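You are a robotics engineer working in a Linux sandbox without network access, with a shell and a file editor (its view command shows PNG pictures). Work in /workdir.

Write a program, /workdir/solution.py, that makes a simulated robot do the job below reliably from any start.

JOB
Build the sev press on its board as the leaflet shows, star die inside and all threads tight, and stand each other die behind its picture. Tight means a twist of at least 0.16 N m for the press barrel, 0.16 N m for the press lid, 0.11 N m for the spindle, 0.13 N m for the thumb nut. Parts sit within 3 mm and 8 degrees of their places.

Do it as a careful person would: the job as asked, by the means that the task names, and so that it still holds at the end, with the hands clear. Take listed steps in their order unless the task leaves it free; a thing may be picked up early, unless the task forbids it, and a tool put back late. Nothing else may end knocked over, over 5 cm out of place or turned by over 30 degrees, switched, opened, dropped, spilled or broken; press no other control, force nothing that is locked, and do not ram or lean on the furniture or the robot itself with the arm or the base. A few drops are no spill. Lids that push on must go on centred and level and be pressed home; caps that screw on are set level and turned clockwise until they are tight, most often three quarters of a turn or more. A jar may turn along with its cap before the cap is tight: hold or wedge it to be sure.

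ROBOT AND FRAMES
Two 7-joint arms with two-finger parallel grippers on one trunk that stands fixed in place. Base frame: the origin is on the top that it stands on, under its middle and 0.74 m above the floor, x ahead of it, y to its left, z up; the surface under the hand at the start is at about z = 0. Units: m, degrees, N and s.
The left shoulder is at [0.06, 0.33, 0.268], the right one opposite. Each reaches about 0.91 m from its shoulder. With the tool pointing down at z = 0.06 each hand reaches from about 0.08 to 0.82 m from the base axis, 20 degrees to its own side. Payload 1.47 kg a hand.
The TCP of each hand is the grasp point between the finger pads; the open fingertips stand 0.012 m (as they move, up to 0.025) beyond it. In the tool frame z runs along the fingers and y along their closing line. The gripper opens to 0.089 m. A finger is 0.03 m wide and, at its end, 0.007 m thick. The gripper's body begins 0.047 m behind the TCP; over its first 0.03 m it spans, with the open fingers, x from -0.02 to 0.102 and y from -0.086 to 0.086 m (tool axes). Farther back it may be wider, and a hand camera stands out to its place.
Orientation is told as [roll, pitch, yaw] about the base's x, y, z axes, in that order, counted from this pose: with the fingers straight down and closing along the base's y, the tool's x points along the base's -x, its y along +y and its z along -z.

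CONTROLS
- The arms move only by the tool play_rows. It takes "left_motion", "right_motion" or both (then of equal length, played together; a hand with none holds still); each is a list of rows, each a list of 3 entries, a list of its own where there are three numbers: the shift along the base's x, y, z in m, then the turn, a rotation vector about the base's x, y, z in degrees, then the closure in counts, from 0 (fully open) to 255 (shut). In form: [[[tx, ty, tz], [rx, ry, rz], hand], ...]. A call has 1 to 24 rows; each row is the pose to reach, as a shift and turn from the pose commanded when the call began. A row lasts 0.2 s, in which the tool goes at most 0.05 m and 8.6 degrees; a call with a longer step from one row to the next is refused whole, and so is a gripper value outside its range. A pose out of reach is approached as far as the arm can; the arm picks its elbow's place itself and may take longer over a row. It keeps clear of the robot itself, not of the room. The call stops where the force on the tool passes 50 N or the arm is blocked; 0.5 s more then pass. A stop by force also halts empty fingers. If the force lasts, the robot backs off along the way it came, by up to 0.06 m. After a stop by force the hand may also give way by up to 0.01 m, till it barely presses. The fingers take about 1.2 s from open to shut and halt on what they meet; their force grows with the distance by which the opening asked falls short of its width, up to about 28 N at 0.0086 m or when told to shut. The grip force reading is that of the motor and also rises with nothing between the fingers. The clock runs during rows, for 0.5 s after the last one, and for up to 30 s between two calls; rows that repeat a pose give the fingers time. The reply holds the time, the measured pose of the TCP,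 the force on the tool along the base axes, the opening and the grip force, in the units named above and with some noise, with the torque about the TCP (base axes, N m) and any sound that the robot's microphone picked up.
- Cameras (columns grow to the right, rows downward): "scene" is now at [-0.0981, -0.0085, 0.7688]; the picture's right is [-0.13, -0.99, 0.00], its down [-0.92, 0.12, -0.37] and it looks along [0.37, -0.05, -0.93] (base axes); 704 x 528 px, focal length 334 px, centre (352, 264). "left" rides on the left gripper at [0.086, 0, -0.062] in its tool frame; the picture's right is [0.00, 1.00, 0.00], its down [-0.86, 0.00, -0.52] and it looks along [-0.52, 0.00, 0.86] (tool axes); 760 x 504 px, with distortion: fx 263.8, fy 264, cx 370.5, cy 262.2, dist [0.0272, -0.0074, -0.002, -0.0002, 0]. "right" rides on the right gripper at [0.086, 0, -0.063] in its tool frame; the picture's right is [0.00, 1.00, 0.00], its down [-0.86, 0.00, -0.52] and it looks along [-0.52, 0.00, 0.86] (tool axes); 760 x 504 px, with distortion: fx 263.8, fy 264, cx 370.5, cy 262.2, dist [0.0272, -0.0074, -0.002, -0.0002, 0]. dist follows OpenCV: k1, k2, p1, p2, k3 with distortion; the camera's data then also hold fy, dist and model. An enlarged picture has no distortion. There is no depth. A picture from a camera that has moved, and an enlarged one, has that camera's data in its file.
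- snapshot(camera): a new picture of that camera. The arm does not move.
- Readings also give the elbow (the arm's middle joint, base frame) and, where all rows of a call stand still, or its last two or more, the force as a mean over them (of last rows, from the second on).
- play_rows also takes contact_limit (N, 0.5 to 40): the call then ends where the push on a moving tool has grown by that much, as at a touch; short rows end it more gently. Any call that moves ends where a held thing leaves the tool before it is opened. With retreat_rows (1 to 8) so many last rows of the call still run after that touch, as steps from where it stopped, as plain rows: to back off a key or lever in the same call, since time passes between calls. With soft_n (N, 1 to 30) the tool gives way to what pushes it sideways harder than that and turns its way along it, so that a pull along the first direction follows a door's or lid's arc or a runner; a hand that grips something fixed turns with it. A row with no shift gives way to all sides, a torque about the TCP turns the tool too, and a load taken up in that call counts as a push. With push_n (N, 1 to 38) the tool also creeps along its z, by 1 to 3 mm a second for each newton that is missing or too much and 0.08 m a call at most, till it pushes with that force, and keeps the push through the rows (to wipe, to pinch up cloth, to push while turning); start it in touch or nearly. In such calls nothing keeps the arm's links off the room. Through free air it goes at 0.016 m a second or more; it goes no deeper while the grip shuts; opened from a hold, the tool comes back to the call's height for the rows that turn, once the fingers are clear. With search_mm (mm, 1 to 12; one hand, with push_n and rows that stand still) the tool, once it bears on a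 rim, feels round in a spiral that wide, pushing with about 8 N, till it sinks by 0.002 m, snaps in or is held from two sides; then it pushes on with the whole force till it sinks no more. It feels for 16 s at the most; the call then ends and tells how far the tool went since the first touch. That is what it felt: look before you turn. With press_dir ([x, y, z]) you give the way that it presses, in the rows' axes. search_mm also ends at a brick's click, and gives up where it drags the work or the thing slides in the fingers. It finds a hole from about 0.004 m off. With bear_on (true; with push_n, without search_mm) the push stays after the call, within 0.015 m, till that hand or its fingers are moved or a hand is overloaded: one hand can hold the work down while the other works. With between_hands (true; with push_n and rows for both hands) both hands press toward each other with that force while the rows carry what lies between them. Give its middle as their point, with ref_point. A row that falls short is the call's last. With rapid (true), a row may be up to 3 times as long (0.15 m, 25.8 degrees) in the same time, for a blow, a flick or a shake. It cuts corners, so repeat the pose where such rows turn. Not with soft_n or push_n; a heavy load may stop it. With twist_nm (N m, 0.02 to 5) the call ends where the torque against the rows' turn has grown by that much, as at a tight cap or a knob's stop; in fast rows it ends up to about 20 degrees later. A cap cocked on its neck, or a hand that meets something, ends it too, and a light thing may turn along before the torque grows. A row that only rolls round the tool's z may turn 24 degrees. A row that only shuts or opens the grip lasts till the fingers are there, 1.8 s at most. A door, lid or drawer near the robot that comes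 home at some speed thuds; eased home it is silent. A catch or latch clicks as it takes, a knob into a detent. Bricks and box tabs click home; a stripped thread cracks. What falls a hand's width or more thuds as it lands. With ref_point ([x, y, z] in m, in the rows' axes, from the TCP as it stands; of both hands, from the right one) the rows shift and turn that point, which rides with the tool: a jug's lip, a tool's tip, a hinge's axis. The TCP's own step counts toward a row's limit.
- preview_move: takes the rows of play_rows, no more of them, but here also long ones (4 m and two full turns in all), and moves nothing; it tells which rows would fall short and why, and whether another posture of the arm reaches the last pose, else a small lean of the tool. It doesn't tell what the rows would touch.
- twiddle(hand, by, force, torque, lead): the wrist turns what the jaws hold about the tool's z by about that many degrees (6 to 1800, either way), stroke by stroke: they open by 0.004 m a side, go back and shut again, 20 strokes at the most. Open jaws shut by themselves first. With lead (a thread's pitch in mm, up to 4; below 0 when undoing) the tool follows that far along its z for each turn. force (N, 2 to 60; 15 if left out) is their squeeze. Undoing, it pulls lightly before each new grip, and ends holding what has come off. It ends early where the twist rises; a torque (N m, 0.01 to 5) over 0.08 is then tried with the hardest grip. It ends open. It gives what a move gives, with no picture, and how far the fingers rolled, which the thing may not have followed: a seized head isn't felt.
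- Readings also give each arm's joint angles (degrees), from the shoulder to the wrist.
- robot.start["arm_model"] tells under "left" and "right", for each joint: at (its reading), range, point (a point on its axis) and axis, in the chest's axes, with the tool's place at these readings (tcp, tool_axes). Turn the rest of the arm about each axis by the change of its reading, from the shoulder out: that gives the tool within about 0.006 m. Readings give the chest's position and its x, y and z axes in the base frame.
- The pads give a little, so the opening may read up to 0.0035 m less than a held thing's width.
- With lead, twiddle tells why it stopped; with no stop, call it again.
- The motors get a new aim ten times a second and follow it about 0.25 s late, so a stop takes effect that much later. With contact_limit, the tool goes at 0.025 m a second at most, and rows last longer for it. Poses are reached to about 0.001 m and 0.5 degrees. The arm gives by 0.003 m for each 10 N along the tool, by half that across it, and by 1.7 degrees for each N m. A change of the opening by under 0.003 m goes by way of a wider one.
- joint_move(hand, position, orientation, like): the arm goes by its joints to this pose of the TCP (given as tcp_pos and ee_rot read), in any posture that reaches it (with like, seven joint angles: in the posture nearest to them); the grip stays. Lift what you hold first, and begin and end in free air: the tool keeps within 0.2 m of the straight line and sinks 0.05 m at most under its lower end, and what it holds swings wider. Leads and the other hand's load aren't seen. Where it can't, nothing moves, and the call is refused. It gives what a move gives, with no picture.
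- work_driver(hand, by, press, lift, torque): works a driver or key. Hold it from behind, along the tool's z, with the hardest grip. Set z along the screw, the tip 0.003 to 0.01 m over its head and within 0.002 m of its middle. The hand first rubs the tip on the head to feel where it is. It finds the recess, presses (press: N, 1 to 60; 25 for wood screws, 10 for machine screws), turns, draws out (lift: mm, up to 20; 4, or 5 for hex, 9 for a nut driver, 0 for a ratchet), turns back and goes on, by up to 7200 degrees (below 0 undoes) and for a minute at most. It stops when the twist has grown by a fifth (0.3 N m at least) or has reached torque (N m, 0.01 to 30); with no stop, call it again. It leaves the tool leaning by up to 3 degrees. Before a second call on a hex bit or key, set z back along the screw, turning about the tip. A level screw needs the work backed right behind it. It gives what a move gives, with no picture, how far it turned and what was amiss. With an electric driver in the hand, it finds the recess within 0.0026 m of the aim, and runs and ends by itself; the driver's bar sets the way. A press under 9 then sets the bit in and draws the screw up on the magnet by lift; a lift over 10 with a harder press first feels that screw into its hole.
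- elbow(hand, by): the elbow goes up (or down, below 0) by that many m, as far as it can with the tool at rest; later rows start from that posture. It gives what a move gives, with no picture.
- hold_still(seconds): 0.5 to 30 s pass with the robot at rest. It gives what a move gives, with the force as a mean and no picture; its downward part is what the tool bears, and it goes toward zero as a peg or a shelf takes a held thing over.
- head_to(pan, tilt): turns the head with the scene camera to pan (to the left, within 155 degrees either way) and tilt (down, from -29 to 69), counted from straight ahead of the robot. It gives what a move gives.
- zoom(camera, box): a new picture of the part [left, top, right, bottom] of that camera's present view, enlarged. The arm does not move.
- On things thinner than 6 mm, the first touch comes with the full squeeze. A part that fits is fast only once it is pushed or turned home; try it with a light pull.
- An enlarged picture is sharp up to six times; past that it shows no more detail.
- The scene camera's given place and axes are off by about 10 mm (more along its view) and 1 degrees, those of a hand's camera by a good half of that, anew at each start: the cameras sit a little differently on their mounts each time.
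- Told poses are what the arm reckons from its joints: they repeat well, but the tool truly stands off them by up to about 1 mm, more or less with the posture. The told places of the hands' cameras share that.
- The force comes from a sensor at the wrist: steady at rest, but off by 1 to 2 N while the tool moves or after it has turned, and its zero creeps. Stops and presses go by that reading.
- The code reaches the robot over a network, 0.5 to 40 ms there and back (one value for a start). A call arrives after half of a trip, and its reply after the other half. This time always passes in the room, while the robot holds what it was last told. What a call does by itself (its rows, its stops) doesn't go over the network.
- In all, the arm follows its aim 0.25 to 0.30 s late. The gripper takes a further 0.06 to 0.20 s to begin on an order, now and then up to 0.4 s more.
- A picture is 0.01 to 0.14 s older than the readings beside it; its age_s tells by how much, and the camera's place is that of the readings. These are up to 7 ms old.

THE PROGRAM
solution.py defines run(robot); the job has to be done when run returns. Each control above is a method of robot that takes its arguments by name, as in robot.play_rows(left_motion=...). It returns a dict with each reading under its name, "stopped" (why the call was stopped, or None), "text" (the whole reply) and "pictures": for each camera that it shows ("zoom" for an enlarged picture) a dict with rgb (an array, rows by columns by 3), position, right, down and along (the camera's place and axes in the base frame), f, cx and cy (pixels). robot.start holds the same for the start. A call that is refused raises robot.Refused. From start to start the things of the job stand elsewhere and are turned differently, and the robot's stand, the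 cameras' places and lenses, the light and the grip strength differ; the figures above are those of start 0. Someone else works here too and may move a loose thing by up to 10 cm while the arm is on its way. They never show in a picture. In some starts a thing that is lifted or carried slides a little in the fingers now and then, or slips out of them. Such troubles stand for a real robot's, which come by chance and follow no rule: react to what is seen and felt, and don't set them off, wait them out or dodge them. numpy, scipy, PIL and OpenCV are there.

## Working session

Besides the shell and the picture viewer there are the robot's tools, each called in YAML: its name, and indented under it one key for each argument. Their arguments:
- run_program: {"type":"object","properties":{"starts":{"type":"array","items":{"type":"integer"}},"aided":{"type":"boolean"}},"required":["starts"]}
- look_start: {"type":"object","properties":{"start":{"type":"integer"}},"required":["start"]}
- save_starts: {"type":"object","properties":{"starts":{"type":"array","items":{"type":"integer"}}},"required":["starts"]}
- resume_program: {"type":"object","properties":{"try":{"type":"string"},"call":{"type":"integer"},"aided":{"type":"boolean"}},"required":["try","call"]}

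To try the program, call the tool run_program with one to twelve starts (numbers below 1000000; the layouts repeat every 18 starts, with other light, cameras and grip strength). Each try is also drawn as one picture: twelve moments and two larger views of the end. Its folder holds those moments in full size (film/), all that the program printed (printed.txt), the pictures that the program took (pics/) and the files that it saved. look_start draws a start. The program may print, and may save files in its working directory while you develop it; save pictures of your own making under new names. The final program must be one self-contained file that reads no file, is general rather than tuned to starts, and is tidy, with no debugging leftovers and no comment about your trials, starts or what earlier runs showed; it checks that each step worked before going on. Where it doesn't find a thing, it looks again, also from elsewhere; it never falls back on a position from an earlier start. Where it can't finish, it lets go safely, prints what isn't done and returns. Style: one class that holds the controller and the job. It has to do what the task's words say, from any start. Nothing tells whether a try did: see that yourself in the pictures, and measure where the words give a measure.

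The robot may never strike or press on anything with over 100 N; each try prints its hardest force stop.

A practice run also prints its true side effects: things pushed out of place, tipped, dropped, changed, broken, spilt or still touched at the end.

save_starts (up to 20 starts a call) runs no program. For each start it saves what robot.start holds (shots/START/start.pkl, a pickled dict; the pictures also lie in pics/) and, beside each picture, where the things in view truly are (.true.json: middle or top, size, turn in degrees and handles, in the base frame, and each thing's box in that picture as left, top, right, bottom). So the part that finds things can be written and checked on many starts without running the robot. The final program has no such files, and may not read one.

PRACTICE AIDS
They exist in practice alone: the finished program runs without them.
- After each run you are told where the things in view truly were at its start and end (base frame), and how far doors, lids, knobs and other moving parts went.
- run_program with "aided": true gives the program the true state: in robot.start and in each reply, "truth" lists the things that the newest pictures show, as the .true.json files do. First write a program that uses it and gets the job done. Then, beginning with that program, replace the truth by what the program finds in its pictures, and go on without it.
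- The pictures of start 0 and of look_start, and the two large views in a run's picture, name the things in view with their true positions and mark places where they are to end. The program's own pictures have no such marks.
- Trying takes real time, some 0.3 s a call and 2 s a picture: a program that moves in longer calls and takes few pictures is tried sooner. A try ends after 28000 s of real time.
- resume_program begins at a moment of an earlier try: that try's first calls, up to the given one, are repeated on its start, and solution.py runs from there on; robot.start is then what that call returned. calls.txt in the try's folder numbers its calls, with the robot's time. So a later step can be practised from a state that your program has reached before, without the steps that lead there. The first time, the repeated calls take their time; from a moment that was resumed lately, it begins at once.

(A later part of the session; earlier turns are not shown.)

```bash
cd /workdir; sed -n 331,660p src/e_controller.py
```

```text
        if max(self.angles(hand)[5], angles[5]) < 0:
            self.park(hand)
        self.rise(hand)
        start = self.angles(hand)
        bends_over = start[5] * angles[5] < 0
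        if hand not in self.held or not bends_over:
            with contextlib.suppress(self.robot.Refused):
                return self.swing(hand, angles)
        for share, bend in ((0.17, -58), (0.33, -30), (0.5, -15), (0.5, 15), (0.75, 50)):
            midway = start + share * (angles - start)
            midway[5] = bend * np.sign(angles[5]) if bends_over else midway[5]
            if arm_chain(self.arms[hand], midway)[0][2, 3] > 0.27:
                with contextlib.suppress(self.robot.Refused):
                    self.swing(hand, midway)
        self.swing(hand, angles)

    def park(self, hand):
        self.go_home(hand, self.parking(hand)[1])

    def travel(self, options, opening=None):
        """Goes to the first of these (hand, target, poses to go on through) that can be reached: from where
        the arm is, else by way of another posture. Gives its number, or None."""
        refused = []
        for stage, (number, (hand, target, then)) in itertools.product(("here", "parked", 1, -1), list(enumerate(options))):
            close = np.linalg.norm(from_shoulder(hand, target[:3, 3])) < CLOSE
            if (stage, hand) in refused:
                continue
            if stage == "here" and (close or hand in self.held or self.angles(hand)[5] > 0):
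                start, angles = self.aim[hand], self.angles(hand)
            elif stage == "parked":
                start, angles = self.parking(hand)
            elif stage != "here" and close and from_shoulder(hand, target[:3, 3])[0] > -0.05:
                start, angles = self.overhand(hand, target, stage)
            else:
                continue
            waypoints = self.route(hand, opening or self.opening(hand), start, angles, target, then)
            if waypoints is None:
                continue
            if OTHER[hand] not in self.held:
                self.park(OTHER[hand])
            try:
                self.go_home(hand, angles)
            except self.robot.Refused:
                refused.append((stage, hand))
                continue
            if opening and abs(opening - self.opening(hand)) > 0.003:
                self.grip(hand, opening)
            if self.in_reach(hand, waypoints + list(then)):
                stopped = self.move(hand, *waypoints, length=0.03 if hand in self.held else 0.045, rest=3)
                if stopped:
                    raise RuntimeError(f"the {hand} arm was stopped on its way: {stopped}")
                return number
        return None

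    def travel_cheaply(self, options, opening=None):
        """Goes to one of the cheapest of these (cost, hand, target, poses to go on through, ...) that can
        be reached, and gives it; else None."""
        options = sorted(options, key=lambda option: option[0])
        for first in range(0, min(len(options), 180), 6):
            number = self.travel([option[1:4] for option in options[first:first + 6]], opening)
            if number is not None:
                return options[first + number]
        return None

    @staticmethod
    def strain(hand, tool, wish=0):
        """How far a pose is from the arm's easiest ones."""
        off = wrap(tool_yaw(tool) - easy_yaw(hand, tool[:3, 3]) - wish)
        return abs(off) / 90 + 8 * abs(np.linalg.norm(from_shoulder(hand, carry(tool, WRIST * UP))) - 0.4)

    # ---- seeing

    def look(self, camera, point=None, radius=None, part=(0, 0, 1, 1)):
        """An enlarged view of what lies within radius of a point, or of a part of the camera's picture."""
        lens = self.lens[camera]
        frame = np.array(part) * np.tile(lens["size"], 2)
        if point is not None:
            told = self.head if camera == "scene" else self.tool(camera) @ self.mount[camera]
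            seen = carry(inverse(told @ self.correction[camera]), point)
            half = lens["size"] / 2 * np.clip(2 * lens["f"] * radius * np.linalg.norm(seen) / seen[2] ** 2 / lens["size"][1], 1 / 6, 1)
            middle = np.clip(pixels(lens, seen), half, lens["size"] - half)
            frame = np.r_[middle - half, middle + half]
        picture = self.call("zoom", camera=camera, box=[round(v) for v in frame])["pictures"]["zoom"]
        told = told_camera(picture)
        view = dict(name=camera, rgb=picture["rgb"], f=picture["f"], centre=np.array([picture["cx"], picture["cy"]]) - 0.5,
                    told=told, camera=told @ self.correction[camera], hands=[])
        if camera == "scene":
            self.head = told
        else:
            view["tool"], view["read"] = told @ inverse(self.mount[camera]), self.tool(camera)
            if self.calibrated:
                self.bias[camera] += 0.3 * (view["tool"] - view["read"])[:3, 3]
        for hand in HANDS:
            tool = view["tool"] if hand == camera else self.tool(hand)
            view["hands"] += placed(tool, hand_solids(self.opening(hand)))
        return view

    def occluders(self, view, name):
        solids = self.solids(without=[name]) + view["hands"]
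        for hand, (held, at) in self.held.items():
            if held != name:
                solids += placed(view.get("tool", self.tool(hand)) @ at, MODELS[held]["solids"])
        return solids

    def measure(self, view, name, guess, reach, swing=0, slack=RESTING, plane=np.eye(3)):
        """Fits a thing near a guessed pose. Gives the pose and the share of its edges that were seen."""
        shape, others = MODELS[name], self.occluders(view, name)
        at, share = guess, 0
        for searched in (False, True):
            edges = visible_edges(view, shape, at, others)
            if len(edges) < 20:
                return guess, 0
            if searched:
                at, share = fit_edges([(view, edges)], at, at, slack)
            else:
                at = search_edges(view, edges, at, reach, swing, plane)
        return at, share

    def painted(self, view, name, size):
        """Marks in a view where a fallen part may show: 1 for metal like its own where no known
        thing is, 0.5 where a known thing may be the cause or may hide it, else 0."""
        tones, brush = colours(view), np.ones((1 + 2 * round(0.0025 / size),) * 2, np.uint8)
        joints = [arm_chain(self.arms[hand], self.angles(hand))[1] for hand in HANDS]
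        arms = [rod(arm[k], arm[k + 1], 0.075) for arm in joints for k in (1, 3)]
        pictures = placed(self.things["board"], [tube(19, (23, 25), x=x, y=y) for x, y in PICTURES])
        leaflet = placed(self.things["leaflet"], [box((-225, 225), (-110, 100), (0, 6))])
        board, known, hidden = (cv2.dilate(silhouette(view, solids), brush) for solids in (
            placed(self.things["board"], MODELS["board"]["solids"]), self.solids(without=[name, *WOODEN]) + pictures + leaflet, view["hands"] + arms))
        if name in STEEL:
            sheen = np.median(tones["light"][board > 0]) + 0.3 if board.any() else 0
            metal = np.maximum(tones["white"], tones["grey"] * ((board == 0) | (tones["light"] > sheen)))
        else:
            metal = np.maximum(tones["shiny"], tones["red"] * (1 - board) * (name == "cross handle"))
        metal = cv2.morphologyEx(cv2.morphologyEx((metal > 0.6).astype(np.uint8), cv2.MORPH_OPEN, np.ones((3, 3))), cv2.MORPH_CLOSE, brush)
        view["paint"] = np.where(hidden, 0.5, metal * (1 - 0.5 * known)).astype(np.float32)
        view["others"] = self.occluders(view, name)
        return view

    def strays(self, view, name):
        """The places where a view shows something unexplained that might be this part."""
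        size = pixel_size(view, on_level(view, np.array([view["rgb"].shape[1::-1]]) / 2, 0)[0])
        metal, found = (self.painted(view, name, size)["paint"] > 0.75).astype(np.uint8), []
        for contour in cv2.findContours(metal, cv2.RETR_EXTERNAL, cv2.CHAIN_APPROX_NONE)[0]:
            point = on_level(view, contour[:, 0], 0.015).mean(0)
            area = cv2.contourArea(contour) * (pixel_size(view, point) / MODELS[name]["radius"]) ** 2
            if 0.04 < area < 8:
                found.append(point)
        return found

    def search(self, views, names, near=None):
        """Finds these things in the views, the clearest first; near limits it to (point, radius)."""
        found = []
        for name, view in itertools.product(names, views):
            shape = MODELS[name]
            centre, radius = near or ((0.3, 0, 0), 0.7)
            spots = square_grid(radius, np.clip(shape["radius"] / 8, 0.004, 0.01)) + np.r_[centre[:2], 0]
            match = detect(view, shape, [(np.eye(4), shape["period"])], spots[self.on_table(spots)], self.occluders(view, name),
                           1.5 if self.calibrated else 8)
            if match and match[0] > CLEAR.get(name, 0.5):
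                found.append((*match, name))
        for merit, at, name in sorted(found, key=lambda item: -item[0]):
            if name not in self.things and distance(self.solids(), carry(at, MODELS[name]["skin"] * 0.8) + 2 * MM * UP).min() > 0:
                self.things[name] = at

    def overviews(self, whole=False):
        """Lots of views that cover the table: from the head and the parked hands, then from elsewhere."""
        for hand in HANDS:
            self.park(hand)
        views = [self.look("scene", np.array([0.3, y, 0]), 0.32) for y in (0.25, -0.25)] + ([self.look("scene")] if whole else [])
        yield views + [self.look(hand, np.array([0.25, SIDE[hand] * 0.4, 0]), 0.2) for hand in HANDS]
        for (x, y, yaw), hand in itertools.product(((0.25, 0.12, 180), (0.4, 0.25, 90), (0.2, 0.55, 270), (0.42, 0.45, 0)), HANDS):
            if self.travel([(hand, pointing_down((x, SIDE[hand] * y, 0.32), SIDE[hand] * yaw), [])]) is not None:
                yield [self.look(hand, part=(0.12, 0, 0.88, 0.76))]

    def measure_table(self):
        """Learns where the table ends: there is a wall behind it and other people's work at its sides."""
        for hand in HANDS:
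            self.park(hand)
        self.table = table_bounds(self.look("scene"))
        (_, right), (far, left) = self.table / MM
        self.walls = [box((far, far + 100), (-1200, 1200), (0, 900))] + [
            box((-200, far), (y + side * 120, y + side * 500), (0, 250)) for y, side in ((left, 1), (right, -1))]

    def survey(self, names):
        """Looks over the table for these things."""
        for name in names:
            self.things.pop(name, None)
        for views in self.overviews("leaflet" in names):
            for _ in range(2):
                self.search(views, [name for name in names if name not in self.things])
            if all(name in self.things for name in names):
                return
        raise RuntimeError("can't find the " + ", ".join(name for name in names if name not in self.things))

    def views_around(self, point, radius):
        """Takes a hand to three sides of a point, and gives a view of what lies within radius of it from each."""
        sides, last = [], None
        for _ in range(3):
            options = [(self.strain(hand, tool) / 2 + 15 * (back + extra) + 2 * (hand != last) + 4 * (apart < 75), hand, tool, [])
                       for hand in HANDS for back in (0, 0.08, 0.16) for extra in (0, 0.1) for yaw in range(0, 360, 30)
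                       for tool in [pointing_down(point + (0.07 + radius + extra) * UP, yaw) @ shift(x=back)]
                       for apart in [min((abs(wrap(yaw - side)) for side in sides), default=180)]
                       if apart > 40 and np.linalg.norm(from_shoulder(hand, tool[:3, 3])) > CLOSE]
            chosen = self.travel_cheaply(options, 0.08)
            if chosen:
                last = chosen[1]
                sides.append(tool_yaw(chosen[2]))
                yield self.look(last, point, radius)

    def haunts(self, name):
        """The places into which a part may fall as if it had been put there, each as (carrier, pose)."""
        haunts = [] if name in THREADS else [(SEATS[name].mate, seat) for seat, _ in self.seats(name)[:2]]
        return [(carrier, self.things[carrier] @ at) for carrier, at in haunts + self.home.get(name, [])]

    def examine(self, name, point, radius):
        """Looks for a fallen part within radius of a point. Gives the merit and the pose of its best
        match, and the middle of the strange metal there."""
        shape = MODELS[name]
        views = [self.painted(view, name, pixel_size(view, point)) for view in self.views_around(point, radius)]
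        if len(views) < 2:
            return 0, None, None
        rough = [coarser(view, point, shape["radius"] / 55) for view in views]
        centre = metal_centre(rough, shape, point, radius)
        guesses = [at for _, at in self.haunts(name) if np.linalg.norm(at[:3, 3] - point) < radius]
        guesses += [] if centre is None else [fit_lying(rough, shape, at, ((7, 5, 4), (4, 3, 2))) for at in lying_poses(rough, shape, centre)]

        def merit(at):
            slotted = ["board", "die holder"] if name in DIES and abs(at[2, 2]) < 0.4 else []
            sunk = distance(self.solids(without=[name, *slotted]) + [TABLE], carry(at, shape["core"])).min() < -0.003
            return 0 if sunk else np.mean([lying_merit(view, shape, at, 0.5 if name in STEEL else 2) for view in rough])

        fits = [fit_lying(views, shape, at, ((5, 4, 3, 2), (2, 1.6, 1.6))) for at in sorted(guesses, key=merit)[-4:]]
        return *max([(merit(at), at) for at in fits], key=lambda match: match[0], default=(0, None)), centre

    def hunt(self, name):
        """Finds a part that has fallen, wherever and however it lies."""
        shape = MODELS[name]
        near = carry(self.last_seen[name], shape["middle"]) * [1, 1, 0]
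        tight, column = shape["radius"] + 0.025, near + np.arange(0, 0.22, 0.01)[:, None] * UP
        top = column[distance(self.solids(without=["leaflet"]), column) < 0.04, 2].max(initial=0.03)
        haunts = [(carry(at, shape["middle"]), tight) for _, at in self.haunts(name)]
        places = [place for place in haunts if np.linalg.norm((place[0] - near)[:2]) < 0.04] + [(near + top / 2 * UP, 0.08 + top / 3)]
        tried, best, sure = [], (0, None), 0.3 if name in STEEL else 0.45
        for number, views in enumerate(itertools.chain([[]], self.overviews())):
            points = sorted((point for view in views for point in self.strays(view, name)), key=lambda point: np.linalg.norm(point - near))
            places += [(point, tight + 0.01) for point in points if self.at_hand(point)][:4] + (haunts if number else [])
            while places and best[0] < sure and len(tried) < 18:
                point, radius = places.pop(0)
                if all(np.linalg.norm(point - other) > 0.02 or radius < wide - 0.02 for other, wide in tried):
                    tried.append((point, radius))
                    merit, at, centre = self.examine(name, point, radius)
                    best = max(best, (merit, at), key=lambda match: match[0])
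                    places[:0] = [(centre, tight)] if centre is not None and self.at_hand(centre) else []
            if best[0] >= sure or (number and best[0] > 0.75 * sure and np.linalg.norm(best[1][:3, 3] - near) < 0.2):
                return self.settle(name, best[1])
        raise RuntimeError(f"can't find the {name}")

    def settle(self, name, at):
        """Notes how a fallen part lies; exactly so, where it lies level or has fallen into its holder or its seat.
        The barrel's ends look alike, so it is taken to point as nearly as it did before."""
        shape = MODELS[name]
        if shape["tilts"] == 90 and at[:3, 2] @ (UP if name in REVERSIBLE else self.last_seen[name][:3, 2]) < 0:
            at = turned_over(name, at)
        if abs(at[2, 2]) > 0.995:
            at = pose(carry(at, shape["middle"])) @ turn("z", yaw_of(at)) @ turn("x", 180 * (at[2, 2] < 0)) @ pose(-shape["middle"])
            gap = min(LEVELS - carry(at, shape["skin"])[:, 2].min(), key=abs)
            at = shift(z=gap * (abs(gap) < 0.003)) @ at
        self.things[name] = at
        for carrier, haunt in sorted(self.haunts(name), key=lambda haunt: abs(haunt[1][:3, 0] @ at[:3, 0])):
            if np.linalg.norm((at - haunt)[:3, 3]) < 0.004 and abs(at[:3, 2] @ haunt[:3, 2]) > 0.99:
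                self.things[name], self.carrier[name] = haunt, carrier

    def adjust(self, views, board_slack):
        """Corrects a camera's place on its mount, and the board's pose, by views of the board."""
        camera, board, sightings, nearer = views[0]["name"], self.things["board"], [], 0
        for view in views:
            loose, toward = slack_of((20, 20, 20), (2, 2, 3)), view["camera"][:3, 3] - board[:3, 3]
            for nearer in sorted(np.linspace(-0.09, 0.09, 7), key=lambda step, last=nearer: abs(step - last)):
                at, _ = self.measure(view, "board", pose(toward * nearer) @ board, 0.035, 5, loose)
                at, share = self.measure(view, "board", at, 0.002, 0, loose)
                if share > 0.8:
                    break
            if share > 0.7:
                edges = moved(at, visible_edges(view, MODELS["board"], at, self.occluders(view, "board")))
                spread = np.linalg.inv(edge_equations(view, edges, at[:3, 3], 2)[0]) + slack_of([0.25] * 3, [0.04] * 3)
                sightings.append((view["told"], inverse(view["camera"]) @ at, np.linalg.inv(np.linalg.cholesky(spread))))
        if len(sightings) < min(len(views), 3):
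            return False

        def misses(x):
            return np.concatenate([weight @ step_between(nudged(board, x[6:]), told @ nudged(np.eye(4), x[:6]) @ seen)
                                   for told, seen, weight in sightings]
                                  + [x[:6] / ([0.01] * 3 + [0.02] * 3), x[6:] / np.sqrt(np.diag(board_slack))])

        result = least_squares(misses, np.zeros(12), x_scale=0.001)
        if np.abs(result.fun).max() > 6:
            return False
        self.correction[camera] = nudged(np.eye(4), result.x[:6])
        self.things["board"] = nudged(board, result.x[6:])
        return True

    def calibrate(self, hand):
        """Views the board from three sides to learn where the hand's camera truly sits."""
        for _ in range(3):
            board = self.things["board"]
            self.things["board"] = shift(*board[:2, 3]) @ turn("z", yaw_of(board))
            middle, views, used = np.r_[board[:2, 3], 0.024], [], []
            for wish in (-90, 0, 90):
                yaws = sorted(range(-150, 151, 30), key=lambda yaw: abs(yaw - wish))
                yaws = [yaw for yaw in yaws if all(abs(wrap(yaw - other)) >= 60 for other in used)]
                targets = [pointing_down(middle + 0.17 * UP, easy_yaw(hand, middle) + yaw) @ shift(x=0.04) for yaw in yaws]
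                number = self.travel([(hand, target, []) for target in targets])
                if number is not None:
                    views.append(self.look(hand, middle, 0.13))
                    used.append(yaws[number])
            if len(views) == 3 and self.adjust(views, slack_of((30, 30, 0.01), (0.01, 0.01, 5))):
                rows = np.vstack([np.c_[view["read"][:3, :3], np.eye(3, 2)] for view in views])
                gaps = np.concatenate([(view["told"] - view["read"])[:3, 3] for view in views])
                offsets = np.linalg.lstsq(rows, gaps, rcond=None)[0]
                axes = Rotation.from_matrix([(inverse(view["read"]) @ view["told"])[:3, :3] for view in views]).mean()
                self.mount[hand] = pose(offsets[:3], axes.as_matrix())
                self.bias[hand][:2] += offsets[3:]
                return
            self.survey(["board"])
        raise RuntimeError(f"can't calibrate the {hand} camera")
```

```bash
cd /workdir; sed -n 1,340p src/f_job.py
```

```text
    def tell_patterns(self, view, spots, scale):
        """The name of the die whose pattern shows at each of these poses, or None if that is unclear."""
        scores = np.zeros((len(spots), len(SPARE_DIES)))
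        field = edge_field(view, max(0.6, 0.15 * MM / pixel_size(view, np.mean(spots, 0)[:3, 3])))
        for (i, at), (j, name) in itertools.product(enumerate(spots), enumerate(SPARE_DIES)):
            edges = moved(at, die_pattern(name, 0) * [scale, scale, 1, 1, 1, 1])
            edges = edges[in_sight(view, edges[:, :3], [], view["hands"]) & (edges[:, 2] > 0.02)]
            if len(edges):
                scores[i, j] = edge_score(view, edges, square_grid(0.0015, 0.0003) @ at[:3, :3].T, field).max()
        orders = sorted(itertools.permutations(range(len(spots))), key=lambda order: -scores[range(len(spots)), order].sum())
        best, second = (scores[range(len(spots)), order] for order in orders[:2])
        return [SPARE_DIES[j] for j in orders[0]] if best.min() > 0.15 and best.sum() > second.sum() + 0.2 else None

    def views_of(self, name, yaws, height, back):
        """Takes a hand to one side of a thing after another, and gives the hand each time that it has measured it there."""
        yaws = list(yaws)
        for _ in range(4):
            at = self.things[name]
            choices = [(hand, pointing_down(np.r_[at[:2, 3], height], yaw_of(at) + yaw) @ shift(x=back), yaw)
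                       for hand in HANDS for yaw in yaws]
            choices.sort(key=lambda choice: self.strain(*choice[:2]))
            number = self.travel([(hand, target, []) for hand, target, _ in choices])
            if number is None:
                break
            hand, _, yaw = choices[number]
            if self.locate(hand, name, 0.012):
                yaws.remove(yaw)
                yield hand
            else:
                self.find_again(hand, name)

    def read_board(self):
        """Learns from the pictures on the board which slot is for which die."""
        for hand in self.views_of("board", range(0, 360, 90), 0.19, 0):
            spots = [self.things["board"] @ shift(x * MM, y * MM, 0.024) for x, y in PICTURES]
            names = self.tell_patterns(self.look(hand, np.mean(spots, 0)[:3, 3], 0.06), spots, 0.74)
            if names:
                self.slots = dict(zip(names, SLOTS))
                return
        raise RuntimeError("can't read the pictures on the board")

    def read_dies(self):
        """Learns which die stands where in the die holder."""
        for hand in self.views_of("die holder", (0, 180, -25, 25, 155, 205), 0.16, 0.1):
            spots = [self.things["die holder"] @ shift(x=x, z=0.0294) @ turn("z", 90) @ STANDING for x in (-0.09, -0.03, 0.03, 0.09)]
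            view = self.look_at(hand, "die holder", self.things["die holder"], -0.02)
            face = np.sign(carry(inverse(spots[0]), view["camera"][:3, 3])[2]) * 1.5 * MM
            names = self.tell_patterns(view, [at @ shift(z=face) for at in spots], 1)
            if names:
                self.things.update(zip(names, spots))
                self.carrier.update(dict.fromkeys(names, "die holder"))
                return
        raise RuntimeError("can't tell the dies apart")

    def prepare(self):
        self.measure_table()
        self.survey(["board", "leaflet"])
        for hand in HANDS:
            self.calibrate(hand)
        self.park("right")
        self.adjust([self.look("scene", self.things["board"][:3, 3], 0.14)], slack_of([0.1] * 3, [0.02] * 3))
        self.calibrated = True
        self.measure_table()
        self.locate("scene", "leaflet", 0.03)
        self.survey(FIXTURES[2:] + LOOSE)
        for name, at in (("star die", shift(y=-0.04, z=0.0255)), ("spindle", shift(y=0.04, z=0.012))):
            self.things[name], self.carrier[name] = self.things["parts holder"] @ at, "parts holder"
        self.read_board()
        self.read_dies()
        self.home = {name: [(holder, inverse(self.things[holder]) @ self.things[name])] for name, holder in self.carrier.items()}

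    # ---- taking

    def look_at(self, camera, name, at, margin=0.012):
        return self.look(camera, carry(at, MODELS[name]["middle"]), MODELS[name]["radius"] + margin)

    def locate(self, camera, name, reach):
        """Measures a thing that stands. Tells whether it was there."""
        guess = self.things[name]
        view = self.look_at(camera, name, guess, reach + 0.004)
        at, share = self.measure(view, name, guess, reach, 6 if MODELS[name]["period"] else 0)
        if share > FOUND:
            self.place(name, at)
        return share > FOUND

    def find_again(self, hand, name):
        """Looks for a thing that isn't where it was: first close by, then all over the table."""
        if name in self.carrier and not self.locate(hand, self.carrier[name], 0.012):
            name = self.carrier[name]
        riders = {rider: self.things.pop(rider) for rider in self.riders(name)}
        last = self.things.pop(name)
        self.carrier.pop(name, None)
        self.search([self.look(hand, last[:3, 3], 0.13)], [name], (last[:3, 3], 0.13))
        if name not in self.things and name not in FIXTURES:
            self.last_seen[name] = last
            raise LookupError(f"the {name} isn't where it was")
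        if name not in self.things:
            self.survey([name])
        if MODELS[name]["period"] == 180 and abs(wrap(yaw_of(self.things[name]) - yaw_of(last))) > 90:
            self.things[name] = self.things[name] @ turn("z", 180)
        self.things.update({rider: self.things[name] @ inverse(last) @ at for rider, at in riders.items()})

    def riders(self, name):
        direct = [rider for rider, carrier in self.carrier.items() if carrier == name]
        return direct + [further for rider in direct for further in self.riders(rider)]

    @staticmethod
    def grasps(name, at):
        """The tool's poses for taking a part that stands at this pose."""
        grip = GRIPS[name]
        spots = carry(at, np.array([(x, 0, 0) for x in ((-0.06, 0, 0.06) if name == "die holder" else (0,))]))
        return [pointing_down(spot + (grip.tips * MM + finger_tip(grip.width * MM)) * UP, yaw_of(at) + yaw)
                for spot in spots for yaw in range(0, 360, grip.step)]

    def shunned(self, tool):
        """Whether the fingers have failed at such a grip before."""
        return any(np.linalg.norm((tool - other)[:3, 3]) < 0.006 and abs(tool[:3, 1] @ other[:3, 1]) > 0.95 for other in self.blocked)

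    def ranked(self, choices, opening, touched, wish=0):
        """The (hand, pose, cost) choices at which the hand has room, as (hand, pose), the best first.
        The fingers may come close to the things named in touched."""
        costs = []
        for hand, tool, cost in choices:
            room = min(self.clearance(self.hand_skin(hand, opening * MM, bare=True), [tool, shift(z=0.03) @ tool], self.obstacles(hand, touched)),
                       self.clearance(skin_of(hand_solids(opening * MM)[1]), [tool], self.solids() + [TABLE]))
            if room > 0.003:
                costs.append((cost + self.strain(hand, tool, wish) + 150 * max(0, 0.018 - room), hand, tool))
        return [choice[1:] for choice in sorted(costs, key=lambda choice: choice[0])]

    def headroom(self, name, tool):
        """How far the hand has to rise from a grasp to be over the part."""
        fingers = np.vstack([skin_of(solid) for solid in hand_solids(GRIPS[name].coming * MM)])
        return carry(self.things[name], MODELS[name]["skin"])[:, 2].max() - carry(tool, fingers)[:, 2].min()

    def hover(self, name):
        """Takes a free hand over a part. Gives the hand and the part's pose in its fingers to be, or None."""
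        choices = [(hand, tool, 4 * self.shunned(tool)) for hand in HANDS if hand not in self.held for tool in self.grasps(name, self.things[name])]
        choices = self.ranked(choices, GRIPS[name].coming, [name, self.carrier.get(name)])
        number = self.travel([(hand, shift(z=max(self.headroom(name, tool) + 0.03, 0.14 - tool[2, 3])) @ tool, [tool])
                              for hand, tool in choices], GRIPS[name].coming * MM)
        return None if number is None else (choices[number][0], inverse(choices[number][1]) @ self.things[name])

    def close_in(self, hand, name, within, width):
        """Goes the last bit to a part and shuts the fingers on it."""
        tool = self.things[name] @ inverse(within)
        if self.steer(hand, tool, contact_limit=6) and np.linalg.norm((self.tool(hand) - tool)[:3, 3]) > 0.002:
            trouble = f"the fingers met something at the {name}"
        elif self.shut(hand, width):
            return
        else:
            trouble = f"the fingers missed the {name}"
        self.blocked.append(tool)
        if name not in FIXTURES:
            self.forget(name)
        raise LookupError(trouble)

    def seize(self, name):
        """Measures a thing from above and shuts the fingers on it. Gives the hand and the thing's pose
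        in it, or None if no hand gets at it."""
        marker = self.carrier[name] if name in SPARE_DIES else name
        for _ in range(3):
            hovering = self.hover(name)
            if hovering is None:
                return None
            hand, within = hovering
            top = self.headroom(name, self.things[name] @ inverse(within))
            if self.locate(hand, marker, 0.012):
                self.move(hand, shift(z=top + 0.008) @ self.things[name] @ inverse(within), length=0.02, rest=3)
                if self.locate(hand, marker, 0.004):
                    self.steer(hand, shift(z=top + 0.003) @ self.things[name] @ inverse(within))
                    self.close_in(hand, name, within, GRIPS[name].width)
                    return hand, within
                self.lift(hand, 0.06)
            self.find_again(hand, marker)
        if name not in FIXTURES:
            self.forget(name)
        raise LookupError(f"can't measure the {name}")

    def take(self, name):
        """Grips a part that stands, measures it in the fingers and lifts it. Gives the hand, or None."""
        seized = self.seize(name)
        if seized is None:
            return None
        hand, within = seized
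        if name in SPARE_DIES:
            within[[0, 2], 3] = (inverse(self.tool(hand)) @ self.things[name])[[0, 2], 3]
        else:
            view = self.look_at(hand, name, self.things[name])
            at, share = self.measure(view, name, self.things[name], 0.002, 0, slack_of((2, 2, 0.2), (0.2, 0.2, 2)))
            within = inverse(view["tool"]) @ (at if share > FOUND else self.things[name])
        self.lift_off(hand, name, within)
        return hand

    def lift_off(self, hand, name, within):
        self.held[hand] = name, within
        self.forget(name)
        self.lift(hand, 0.045 if name == "spindle" else 0.03, length=0.005)
        self.check_hold(hand)

    def check_hold(self, hand):
        """Measures the part in the fingers anew, for it may have slid. A die that is seen edge-on tells nothing."""
        name, within = self.held[hand]
        if name in DIES and abs(within[1, 2]) > 0.9:
            return
        view = self.look_at(hand, name, self.tool(hand) @ within)
        axes, guess = view["tool"][:3, :3], view["tool"] @ within
        before = agreement(view, moved(guess, visible_edges(view, MODELS[name], guess, self.occluders(view, name))))
        at, share = self.measure(view, name, guess, 0.008, 3, slack_of((2, 0.5, 2), (0.4, 2, 0.5), axes), axes[:, [2, 0, 1]])
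        if share > max(FOUND, before + 0.1):
            self.held[hand] = name, inverse(view["tool"]) @ at

    def draw_out(self):
        """Slides the die holder a little outward if a die stands too close to a shoulder for the hand."""
        out = min((from_shoulder(hand, self.things[die][:3, 3]) for hand in HANDS for die in SPARE_DIES), key=np.linalg.norm)
        seized = self.seize("die holder") if np.linalg.norm(out) < 0.142 else None
        if seized is None:
            return
        hand, _ = seized
        step = out * min(0.152 - np.linalg.norm(out), 0.04) / np.linalg.norm(out)
        others = self.solids(without=["die holder", *SPARE_DIES])
        slides = [pose(carry(turn("z", yaw), step)) for yaw in (0, 20, -20, 40, -40)]
        slide = max(slides, key=lambda slide: min(0.01, self.clearance(MODELS["die holder"]["skin"], [slide @ self.things["die holder"]], others)))
        before = self.tool(hand)
        self.move(hand, slide @ self.aim[hand], length=0.005, contact_limit=12)
        self.place("die holder", self.tool(hand) @ inverse(before) @ self.things["die holder"])
        self.grip(hand, GRIPS["die holder"].leaving * MM)
        self.lift(hand, 0.06)

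    # ---- parts that have fallen

    def holds(self, name):
        """The ways to close the fingers on a part as it lies: the part's pose, the fingertips' pose and the width."""
        for spot, width, short, step in HOLDS[name]:
            at = self.things[name]
            level = 0 if step else np.degrees(np.arctan2(*(at @ spot)[2, 1::-1]))
            for spin_by in level + np.arange(0, 360, step or 30):
                middle = at @ spot @ turn("z", spin_by)
                across = middle[:3, 1]
                if abs(across[2]) < (0.55 if step else 0.2):
                    ahead = np.cross(UP, across) / np.linalg.norm(across[:2])
                    down = pose(middle[:3, 3], np.c_[ahead, across, np.cross(ahead, across)])
                    for lean in range(-30, 61, 15):
                        yield at if MODELS[name]["period"] else middle @ inverse(spot), down @ turn("y", lean) @ shift(z=-short * MM), width

    @staticmethod
    def landings(name, within, width):
        """The turns of the tool for setting a held part down, each as (cost, pose over the origin), the best first.
        The part is to end as upright, and to drop as little, as the room for the hand allows."""
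        ups = np.vstack([LEANS, within[:3, 2]])
        shut, wide = hand_solids(width * MM), hand_solids((width + 12) * MM)
        fingers, body = (np.vstack([skin_of(solid, 1) for solid in solids]) for solids in (shut + wide, wide[:2] + [CAMERA_SOLID]))
        part = -(carry(within, MODELS[name]["skin"]) @ ups.T).min(0)
        heights = np.max([part, 0.002 - (fingers @ ups.T).min(0), 0.009 - (body @ ups.T).min(0), 0.07 - WRIST @ ups.T], axis=0)
        tilts, leans = (np.degrees(np.arccos(np.clip(ups @ axis, -1, 1))) for axis in (within[:3, 2], -UP))
        tilts = np.abs(90 - tilts) if name == "spindle" else np.minimum(tilts, 180 - tilts) if name in REVERSIBLE else tilts
        costs = tilts / 12 + (heights - part) / 0.004 + leans / 40
        return [(costs[i], pose(heights[i] * UP, Rotation.align_vectors([UP], [ups[i]])[0].as_matrix())) for i in np.argsort(costs)[:4]]

    def outlook(self, name, within, width):
        """The cost of fitting a part that is held in this way, and what comes first: "fit", "pass" to the other hand or "lay" down."""
        if (name in SPARE_DIES and abs(within[1, 2]) > 0.99) or (name == "star die" and within[2, 2] < -0.997):
            return 0, "fit"
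        ways = [(self.landings(name, within, width)[0][0] + 1 + 10 * (name in SLENDER), "lay")]
        upright = STANDING if name in SPARE_DIES else np.eye(4)
        tool = upright @ inverse(within)
        if name in PASSABLE and abs(tool[2, 2]) < 0.6:
            skin, giver = self.hand_skin(None, GRIPS[name].coming * MM), placed(tool, hand_solids(width * MM) + [CAMERA_SOLID])
            room = max(self.clearance(skin, [taker], giver) for taker in self.grasps(name, upright))
            ways += [(4 + 300 * max(0, 0.01 - room) + 3 * abs(tool[2, 2]), "pass")] if room > 0.004 else []
        return min(ways)

    def ways_to_grip(self, name, margin):
        """For each hold that leaves room for the hand, the best place on the pads: (cost, tool, part in the tool, width)."""
        others = self.solids(without=[name]) + self.walls + [TABLE]
        solids = others + placed(self.things[name], MODELS[name]["solids"])
        for at, middle, width in self.holds(name):
            ways, skin = [], self.hand_skin(None, (width + margin) * MM)
            pads = np.vstack([skin_of(solid, 0.006) for solid in hand_solids(width * MM)[2::4]])
            for x, depth in itertools.product((-0.009, 0, 0.009), (0.0012, 0.0025, 0.004, 0.007, 0.011)):
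                tool = middle @ shift(x=x, z=depth - finger_tip(width * MM))
                if self.clearance(pads, [tool], others) > -0.0017 and not self.shunned(tool):
                    room = self.clearance(skin, [tool @ shift(z=-back) for back in (0, 0.025, 0.05)], solids)
                    cost = 300 * max(0, 0.006 - room) + 30 * abs(x) + min(0.008 / depth, 6) + 2 * (1 + tool[2, 2])
                    ways += [(cost, tool, inverse(tool) @ at)] if room > 0.0015 else []
            if ways:
                yield min(((cost + self.outlook(name, within, width)[0], tool, within, width)
                           for cost, tool, within in sorted(ways, key=lambda way: way[0])[:4]), key=lambda way: way[0])

    def pick_up(self, name):
        """Lifts a part that lies or has little room, gripped so that it can be stood up. Gives the hand, or None."""
        options = [(cost + self.strain(hand, tool) / 2 + 16 / margin, hand, tool @ shift(z=-0.08), [tool], within, width, margin)
                   for margin in (18, 8) for cost, tool, within, width in self.ways_to_grip(name, margin) for hand in HANDS]
        chosen = self.travel_cheaply(options, (HOLDS[name][0].width + 18) * MM)
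        if chosen is None:
            return None
        _, hand, _, (tool,), within, width, margin = chosen
        self.things[name] = tool @ within
        self.locate(hand, name, 0.003)
        self.things[name][2, 3] = (tool @ within)[2, 3]
        self.grip(hand, (width + margin) * MM)
        self.close_in(hand, name, within, width)
        self.lift_off(hand, name, within)
        return hand

    def way_out(self, name):
        """The shift that takes a part from where it lies toward free room."""
        skin, others = carry(self.things[name], MODELS[name]["skin"]), self.solids(without=[name]) + self.walls

        def room(way):
            rubbing = min(distance(others, skin + share * way + 0.002 * UP).min() for share in (0.15, 0.3, 0.5, 0.75, 1))
            ending = (skin + way) * [1, 1, 0] + 0.008 * UP
            return np.minimum(distance(others, ending), 0.04).mean() + 10 * min(rubbing, 0) + self.on_table(ending, 0.03).mean()

        return max((length * turn("z", heading)[:3, 0] for heading in range(0, 360, 15) for length in (0.025, 0.05)), key=room)

    def drag(self, name):
        """Draws a part that the fingers can't close on a little way, with their shut tips pressed on it.
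        The star die, if it is wedged in its ring, is drawn inward by its high edge."""
        shape, at = MODELS[name], self.things[name]
        middle, top = carry(at, shape["middle"]), carry(at, shape["skin"])[:, 2].max()
        if name == "star die" and np.linalg.norm((self.things["die ring"] - at)[:2, 3]) < 0.012 and at[2, 2] < 0.99:
            uphill = UP - at[2, 2] * at[:3, 2]
            uphill /= np.linalg.norm(uphill)
            way, touches = -0.012 * uphill * [1, 1, 0], [middle + 0.0015 * at[:3, 2] + k * uphill for k in (0.025, 0.012, 0)]
        else:
            column = segment_points(np.r_[middle[:2], top], middle, 20)
            way, touches = self.way_out(name), [column[np.argmax(np.r_[distance(placed(at, shape["solids"]), column[:-1]) < 0.001, True])]]
        skin, options = self.hand_skin(None, 0), []
        for (cost, touch), hand, yaw, lean in itertools.product(enumerate(touches), HANDS, range(0, 360, 20), (0, -25, 25, 45)):
            tool = pointing_down(touch, yaw) @ turn("y", lean) @ shift(x=0.012 * np.sign(lean), z=-finger_tip(0))
            room = self.clearance(skin, [pose(share * way + 0.003 * UP) @ tool for share in (0, 0.5, 1)], self.obstacles(hand, [name]) + [TABLE])
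            if room > 0.0015:
                options.append((5 * cost + self.strain(hand, tool) + 200 * max(0, 0.01 - room) + abs(lean) / 10, hand,
                                shift(z=top - touch[2] + 0.03) @ tool, [tool, pose(way) @ tool]))
        chosen = self.travel_cheaply(options, 0.001)
        if chosen is None:
            raise RuntimeError(f"can't get at the {name}")
        _, hand, above, (tool, _) = chosen
        self.forget(name)
```

```bash
cd /workdir; sed -n 341,680p src/f_job.py
```

```text
        self.move(hand, shift(z=-0.003) @ tool, length=0.003, contact_limit=3)
        self.move(hand, pose(way) @ self.aim[hand], length=0.001 + np.linalg.norm(way) / 40, rest=3, push_n=4, soft_n=12, press_dir=[0, 0, -1])
        self.move(hand, pose(way) @ above, length=0.01)

    def set_down(self, hand):
        """Puts what the hand holds on a free spot of the table, as upright as it can."""
        name, within = self.held[hand]
        width, options = self.opening(hand) / MM, []
        spots = square_grid(0.56, 0.04)
        spots = spots[(spots[:, 0] > 0.19) & self.on_table(spots, 0.12) & (distance(self.solids(), spots + 0.01 * UP) > MODELS[name]["radius"] + 0.04)]
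        for (cost, landing), spot, yaw in itertools.product(self.landings(name, within, width), spots, range(0, 360, 45)):
            tool = pose(spot) @ turn("z", yaw) @ landing
            options.append((cost + self.strain(hand, tool) + 2 * np.linalg.norm(spot - self.aim[hand][:3, 3]), tool))
        skin, solids = self.hand_skin(hand, (width + 12) * MM), self.solids()
        chosen = self.travel_cheaply([(cost, hand, shift(z=0.04) @ tool, [tool, tool @ shift(z=-0.07)])
                                      for cost, tool in sorted(options, key=lambda option: option[0])[:400]
                                      if self.clearance(skin, [tool, tool @ shift(z=-0.07)], solids) > 0.02])
        if chosen is None:
            raise RuntimeError(f"can't find room to set down the {name}")
        self.steer(hand, shift(z=-0.001) @ chosen[3][0], contact_limit=3)
        del self.held[hand]
        self.grip(hand, (width + 12) * MM)
        self.move(hand, self.aim[hand] @ shift(z=-0.07), length=0.008)

    def hand_over(self, giver):
        """Holds a part out upright, for the other hand to take it from above. Gives that hand."""
        name, within = self.held[giver]
        upright = STANDING if name in SPARE_DIES else np.eye(4)
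        options = [(abs(wrap(np.degrees(np.arctan2(tool[1, 2], tool[0, 2])) + 85 * SIDE[giver])) / 30 + 10 * abs(x - 0.45) + 10 * z,
                    giver, tool, [tool @ shift(z=-0.13)], at)
                   for x, z, yaw in itertools.product((0.33, 0.39, 0.45), (0.2, 0.25, 0.3), range(0, 360, 15))
                   for at in [shift(x, -0.04 * SIDE[giver], z) @ turn("z", yaw) @ upright] for tool in [at @ inverse(within)]]
        chosen = self.travel_cheaply(options)
        if chosen is None:
            raise RuntimeError(f"can't hold out the {name}")
        self.check_hold(giver)
        self.steer(giver, chosen[4] @ inverse(self.held[giver][1]))
        self.things[name] = chosen[4]
        hovering = self.hover(name)
        if hovering is None:
            raise RuntimeError(f"can't pass the {name} to the other hand")
        hand, within = hovering
        self.close_in(hand, name, within, GRIPS[name].width)
        self.forget(name)
        self.held = {hand: (name, within)}
        self.grip(giver, self.opening(giver) + 0.016)
        self.move(giver, self.aim[giver] @ shift(z=-0.13), length=0.015)
        self.check_hold(hand)
        return hand

    def fetch(self, name):
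        """Gets a part into a hand, the right way up for fitting it, however it lies. Gives the hand,
        or None if the part has fallen into its seat."""
        for _ in range(7):
            if name not in self.things:
                self.hunt(name)
            if self.carrier.get(name) == SEATS[name].mate:
                return None
            stands = name in self.carrier or (name not in DIES and self.things[name][2, 2] > 0.999)
            hand = self.take(name) if stands else None
            if hand:
                return hand
            hand = self.pick_up(name)
            if hand is None:
                self.drag(name)
                continue
            within = self.held[hand][1]
            _, way = self.outlook(name, within, self.width[hand] / MM)
            if way == "pass":
                return self.hand_over(hand)
            if way == "fit":
                self.held[hand] = name, within if name == "star die" else pose(within[:3, 3]) @ inverse(STANDING)
                return hand
            self.set_down(hand)
        raise RuntimeError(f"can't stand the {name} up")

    # ---- putting

    def seats(self, name):
        """The poses that a part may take on its mate, in the mate's frame, each with a cost."""
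        seat, along_board = SEATS[name], yaw_of(self.things["board"]) - yaw_of(self.things[SEATS[name].mate])
        yaws = np.arange(0, 360, seat.step) + along_board * (name == "spindle")
        x, y = self.slots[name] if name in SPARE_DIES else (POCKET * (name == "die ring"), 0)
        return [(shift(x * MM, y * MM, seat.height * MM) @ turn("z", yaw) @ (STANDING if name in SPARE_DIES else np.eye(4)),
                 abs(wrap(yaw - along_board, 180)) / 10 if name == "cross handle" else 0) for yaw in yaws]

    def bring(self, hand):
        """Carries what the hand holds over its seat. Gives the seat in its mate's frame."""
        name, within = self.held[hand]
        mate, _, entry, _, _ = SEATS[name]
        for _ in range(3):
            choices = [(hand, self.things[mate] @ at @ inverse(within), cost) for at, cost in self.seats(name)]
            choices = self.ranked(choices, GRIPS[name].leaving, ["board", *set(PRESS) & set(self.built)], 60 * (name in THREADS))
            number = self.travel([(hand, shift(z=(entry + 25) * MM) @ tool, [tool]) for hand, tool in choices])
            if number is None:
                raise RuntimeError(f"can't reach the place of the {name}")
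            seat = inverse(self.things[mate]) @ choices[number][1] @ within
            if self.locate(hand, "board", 0.008):
                return seat
            self.find_again(hand, "board")
        raise RuntimeError("can't measure the board")

    def over(self, hand, seat, height):
        """The tool's pose at which the held part is so many mm over its seat."""
        name, within = self.held[hand]
        return shift(z=height * MM) @ self.things[SEATS[name].mate] @ seat @ inverse(within)

    def height(self, hand, seat):
        return (self.tool(hand) - self.over(hand, seat, 0))[2, 3] / MM

    def in_slot(self, hand):
        """Whether the held die, eased off its rest, meets a wall on both sides."""
        middle, pushes = shift(z=0.002) @ self.aim[hand], []
        for side in (1, -1):
            self.move(hand, middle, middle @ shift(y=side * 0.002), length=0.002, rest=4)
            pushes.append(self.readings[hand + "_mean force"] @ middle[:3, 1])
        self.move(hand, middle, shift(z=-0.002) @ middle, length=0.002)
        return pushes[1] - pushes[0] > 1.5

    def is_in(self, hand, seat):
        """Whether the held part has gone into its seat, though it may have slid in the fingers."""
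        name = self.held[hand][0]
        enough = SEATS[name].rest + (4 if name in DROPPED_IN else 2.5 if name == "spindle" else 1.8)
        if self.height(hand, seat) > enough and name != "piston":
            self.check_hold(hand)
        return self.height(hand, seat) <= enough or (name in SPARE_DIES and self.in_slot(hand))

    def insert(self, hand, seat):
        """Lines the held part up with its seat and lowers it in; where it stays on the rim, feels for the way in."""
        name = self.held[hand][0]
        mate, _, entry, rest, _ = SEATS[name]
        for _ in range(3):
            for height in (12, 3):
                self.check_hold(hand)
                if mate != "board" or height < 12:
                    self.locate(hand, "board" if name == "cross handle" else mate, 0.002)
                if self.steer(hand, self.over(hand, seat, entry + height), contact_limit=5):
                    break
            self.steer(hand, self.over(hand, seat, rest - (0 if name in DROPPED_IN else 2)), length=0.002, contact_limit=4)
            if self.is_in(hand, seat):
                return
            if name not in DROPPED_IN:
                self.play(hand, [self.aim[hand]] * 3, push_n=6, search_mm=2.5, press_dir=[0, 0, -1])
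                if self.is_in(hand, seat):
                    return
            self.lift(hand, max(entry + 15 - self.height(hand, seat), 12) * MM, length=0.005)
        raise LookupError(f"the {name} doesn't go in")

    def put_in(self, hand):
        """Takes what the hand holds into its seat, in another posture if the arm falls short. Gives the seat."""
        while True:
            dead_ends = len(self.dead_ends[hand])
            try:
                seat = self.bring(hand)
                self.insert(hand, seat)
                return seat
            except LookupError:
                if len(self.dead_ends[hand]) == dead_ends or dead_ends > 12:
                    raise
                self.lift(hand, 0.03, length=0.005)

    def twist(self, hand):
        """The twist about the tool's axis that resists a clockwise turn."""
        return self.readings[hand + "_ft_torque"][2]

    def centre_on(self, hand, name, height):
        """Brings the open fingers to their place on a part that stands so many mm over its seat."""
        self.grip(hand, GRIPS[name].leaving * MM)
        self.locate(hand, "board", 0.004)
        guess = shift(z=height * MM) @ self.things[name]
        place, at = self.grasps(name, guess)[0][:3, 3], self.sighting(hand, name, guess)
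        self.steer(hand, pointing_down(place if at is None else np.r_[at[:2, 3], place[2]], tool_yaw(self.aim[hand])), contact_limit=6)

    def screw(self, hand, name):
        """Runs a part that is set on its thread down to its seat. Tells whether it stopped there, and not before."""
        pitch, rolled = THREADS[name].pitch, 0
        whole = SEATS[name].rest / pitch * 360
        for _ in range(8):
            reply = self.call("twiddle", hand=hand, by=min(whole + 400 - rolled, 1080), force=20, torque=0.08, lead=pitch)
            self.aim[hand] = self.tool(hand)
            rolled += reply["fingers rolled"]
            self.centre_on(hand, name, max(0, 0.95 * whole - rolled) / 360 * pitch)
            if reply["stopped"] and rolled > 0.8 * whole:
                return True
            if rolled > whole + 300:
                break
        return False

    def unscrew(self, hand, name):
        """Takes off a part that didn't run down its thread as it should."""
        pitch = THREADS[name].pitch
        for _ in range(3):
            reply = self.call("twiddle", hand=hand, by=-1080, force=20, lead=-pitch)
            if reply["stopped"]:
                break
        self.aim[hand] = self.tool(hand)
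        if not self.shut(hand, GRIPS[name].width) or self.move(hand, shift(z=0.03) @ self.aim[hand], length=0.005, contact_limit=6):
            raise RuntimeError(f"the {name} neither runs down its thread nor comes off")

    def tighten(self, hand, name):
        """Turns a part on in small steps, till the twist is well over what counts as tight or rises no more."""
        thread, zero, twists = THREADS[name], self.twist(hand), [0, 0]
        self.grip(hand, 0)
        if thread.tight > 0.15:
            self.move(hand, shift(z=-0.001) @ self.aim[hand])
        while len(twists) < 36 and max(twists) < thread.goal:
            self.play(hand, [self.aim[hand] @ turn("z", 1.5)] * 3)
            twists.append(self.twist(hand) - zero)
            if len(twists) > 12 and max(twists[-8:]) <= max(twists[:-8]) and sorted(twists)[-2] > thread.tight:
                break
        if max(twists) < thread.goal and sorted(twists)[-2] < thread.tight:
            raise RuntimeError(f"the {name} doesn't get tight")

    def sighting(self, camera, name, seat):
        """The pose of a part that should be at this seat, or None if it doesn't show there."""
        view = self.look_at(camera, name, seat)
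        right = view["camera"][:3, 0] * [1, 1, 0]
        plane = np.c_[right, UP, np.cross(right, UP)]
        at, share = self.measure(view, name, seat, 0.003, 0, slack_of((0.7, 0.7, 3), (1, 1, 3)), plane)
        return at if share > FOUND else None

    def sits(self, camera, name):
        """Whether a part is seen where it was meant to go. The height of thin ones shows poorly."""
        at = self.sighting(camera, name, self.things[name])
        if at is None:
            return False
        step = step_between(self.things[name], at)
        return (np.linalg.norm(step[:2]) < 0.003 and np.degrees(np.linalg.norm(step[3:5])) < 5
                and abs(step[2]) < (0.008 if name in SPARE_DIES or name == "spindle" else 0.003))

    def read_square(self, hand):
        """Measures how the square on the spindle is turned."""
        at = self.things["spindle"]
        view = self.look(hand, at[:3, 3] + 0.088 * UP, 0.014)
        best = []
        for yaw in range(0, 90, 10):
            edges = visible_edges(view, SQUARE, at @ turn("z", yaw), view["hands"])
            fit, _ = fit_edges([(view, edges)], search_edges(view, edges, at @ turn("z", yaw), 0.001, 5), at @ turn("z", yaw), RESTING)
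            best.append((edge_score(view, moved(fit, edges), np.zeros((1, 3)), edge_field(view, 1.5))[0], yaw_of(fit)))
        self.things["spindle"] = pose(at[:3, 3]) @ turn("z", max(best)[1])

    def fit(self, name):
        """Takes a part, puts it in its place and checks it there. A barrel that won't take its thread is upside down."""
        hand = self.fetch(name)
        if hand is None:
            return
        seat = self.put_in(hand)
        _, within = self.held.pop(hand)
        self.things[name], self.carrier[name] = self.things[SEATS[name].mate] @ seat, SEATS[name].mate
        if name in THREADS:
            if not self.screw(hand, name):
                self.unscrew(hand, name)
                self.held[hand] = name, turned_over(name, within) if name == "press barrel" else within
                self.forget(name)
                raise LookupError(f"the {name} didn't take its thread")
            self.tighten(hand, name)
        self.grip(hand, GRIPS[name].leaving * MM)
        self.lift(hand, 0.045, length=0.01)
        self.locate(hand, "board", 0.005)
        if not self.sits(hand, name):
            self.forget(name)
            raise (RuntimeError if name in THREADS else LookupError)(f"the {name} doesn't sit in its place")
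        if name == "spindle":
            self.locate(hand, name, 0.002)
            self.read_square(hand)

    def let_go(self):
        """Takes empty fingers away from the work, and sets down what a hand still holds."""
        for hand in HANDS:
            if hand in self.held:
                self.things.pop(self.held[hand][0], None)
                self.width[hand] = self.opening(hand)
                if self.opening(hand) < 0.0012:
                    del self.held[hand]
            if hand not in self.held and self.aim[hand][2, 3] < HIGH - 0.01:
                self.grip(hand, self.opening(hand) + 0.012)
                with contextlib.suppress(LookupError):
                    self.move(hand, self.aim[hand] @ shift(z=-0.06), length=0.02)
        for hand in list(self.held):
            self.move(hand, shift(z=0.03) @ self.aim[hand], length=0.005, contact_limit=6)
            self.set_down(hand)

    def persist(self, step, *arguments):
        """Does a step, and begins it again where a part was missed, lost or wouldn't go in."""
        reason = None
        for _ in range(12):
            try:
                if reason:
                    self.let_go()
                return step(*arguments)
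            except LookupError as trouble:
                reason = trouble
        raise RuntimeError(reason)

    def build(self):
        self.prepare()
        self.persist(self.draw_out)
        for name in SPARE_DIES + PRESS:
            try:
                self.persist(self.fit, name)
                self.built.append(name)
            except RuntimeError as trouble:
                if name in PRESS:
                    raise
                print(f"Going on without the {name}: {trouble}.")
                self.let_go()

    def inspect(self):
        """The dies that were stood in their slots but don't show there."""
        self.locate("scene", "board", 0.005)
        return [name for name in self.built if name in SPARE_DIES and not self.sits("scene", name)]

    def work(self):
        """Does the job as far as it can be done, takes the hands away and tells what is left."""
        troubles = RuntimeError, LookupError, self.robot.Refused
        try:
            self.build()
        except troubles as trouble:
            print(f"Stopped: {trouble}.")
        for step in (self.let_go, lambda: self.park("left"), lambda: self.park("right")):
            with contextlib.suppress(*troubles):
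                step()
        for name in self.inspect() if self.built else ():
            print(f"The {name} doesn't show in its place any more.")
        left = [name for name in SPARE_DIES + PRESS if name not in self.built]
        print("Not fitted: " + ", ".join(left) + "." if left else "The press is built and the dies stand in their slots.")


def run(robot):
    SevPress(robot).work()
```

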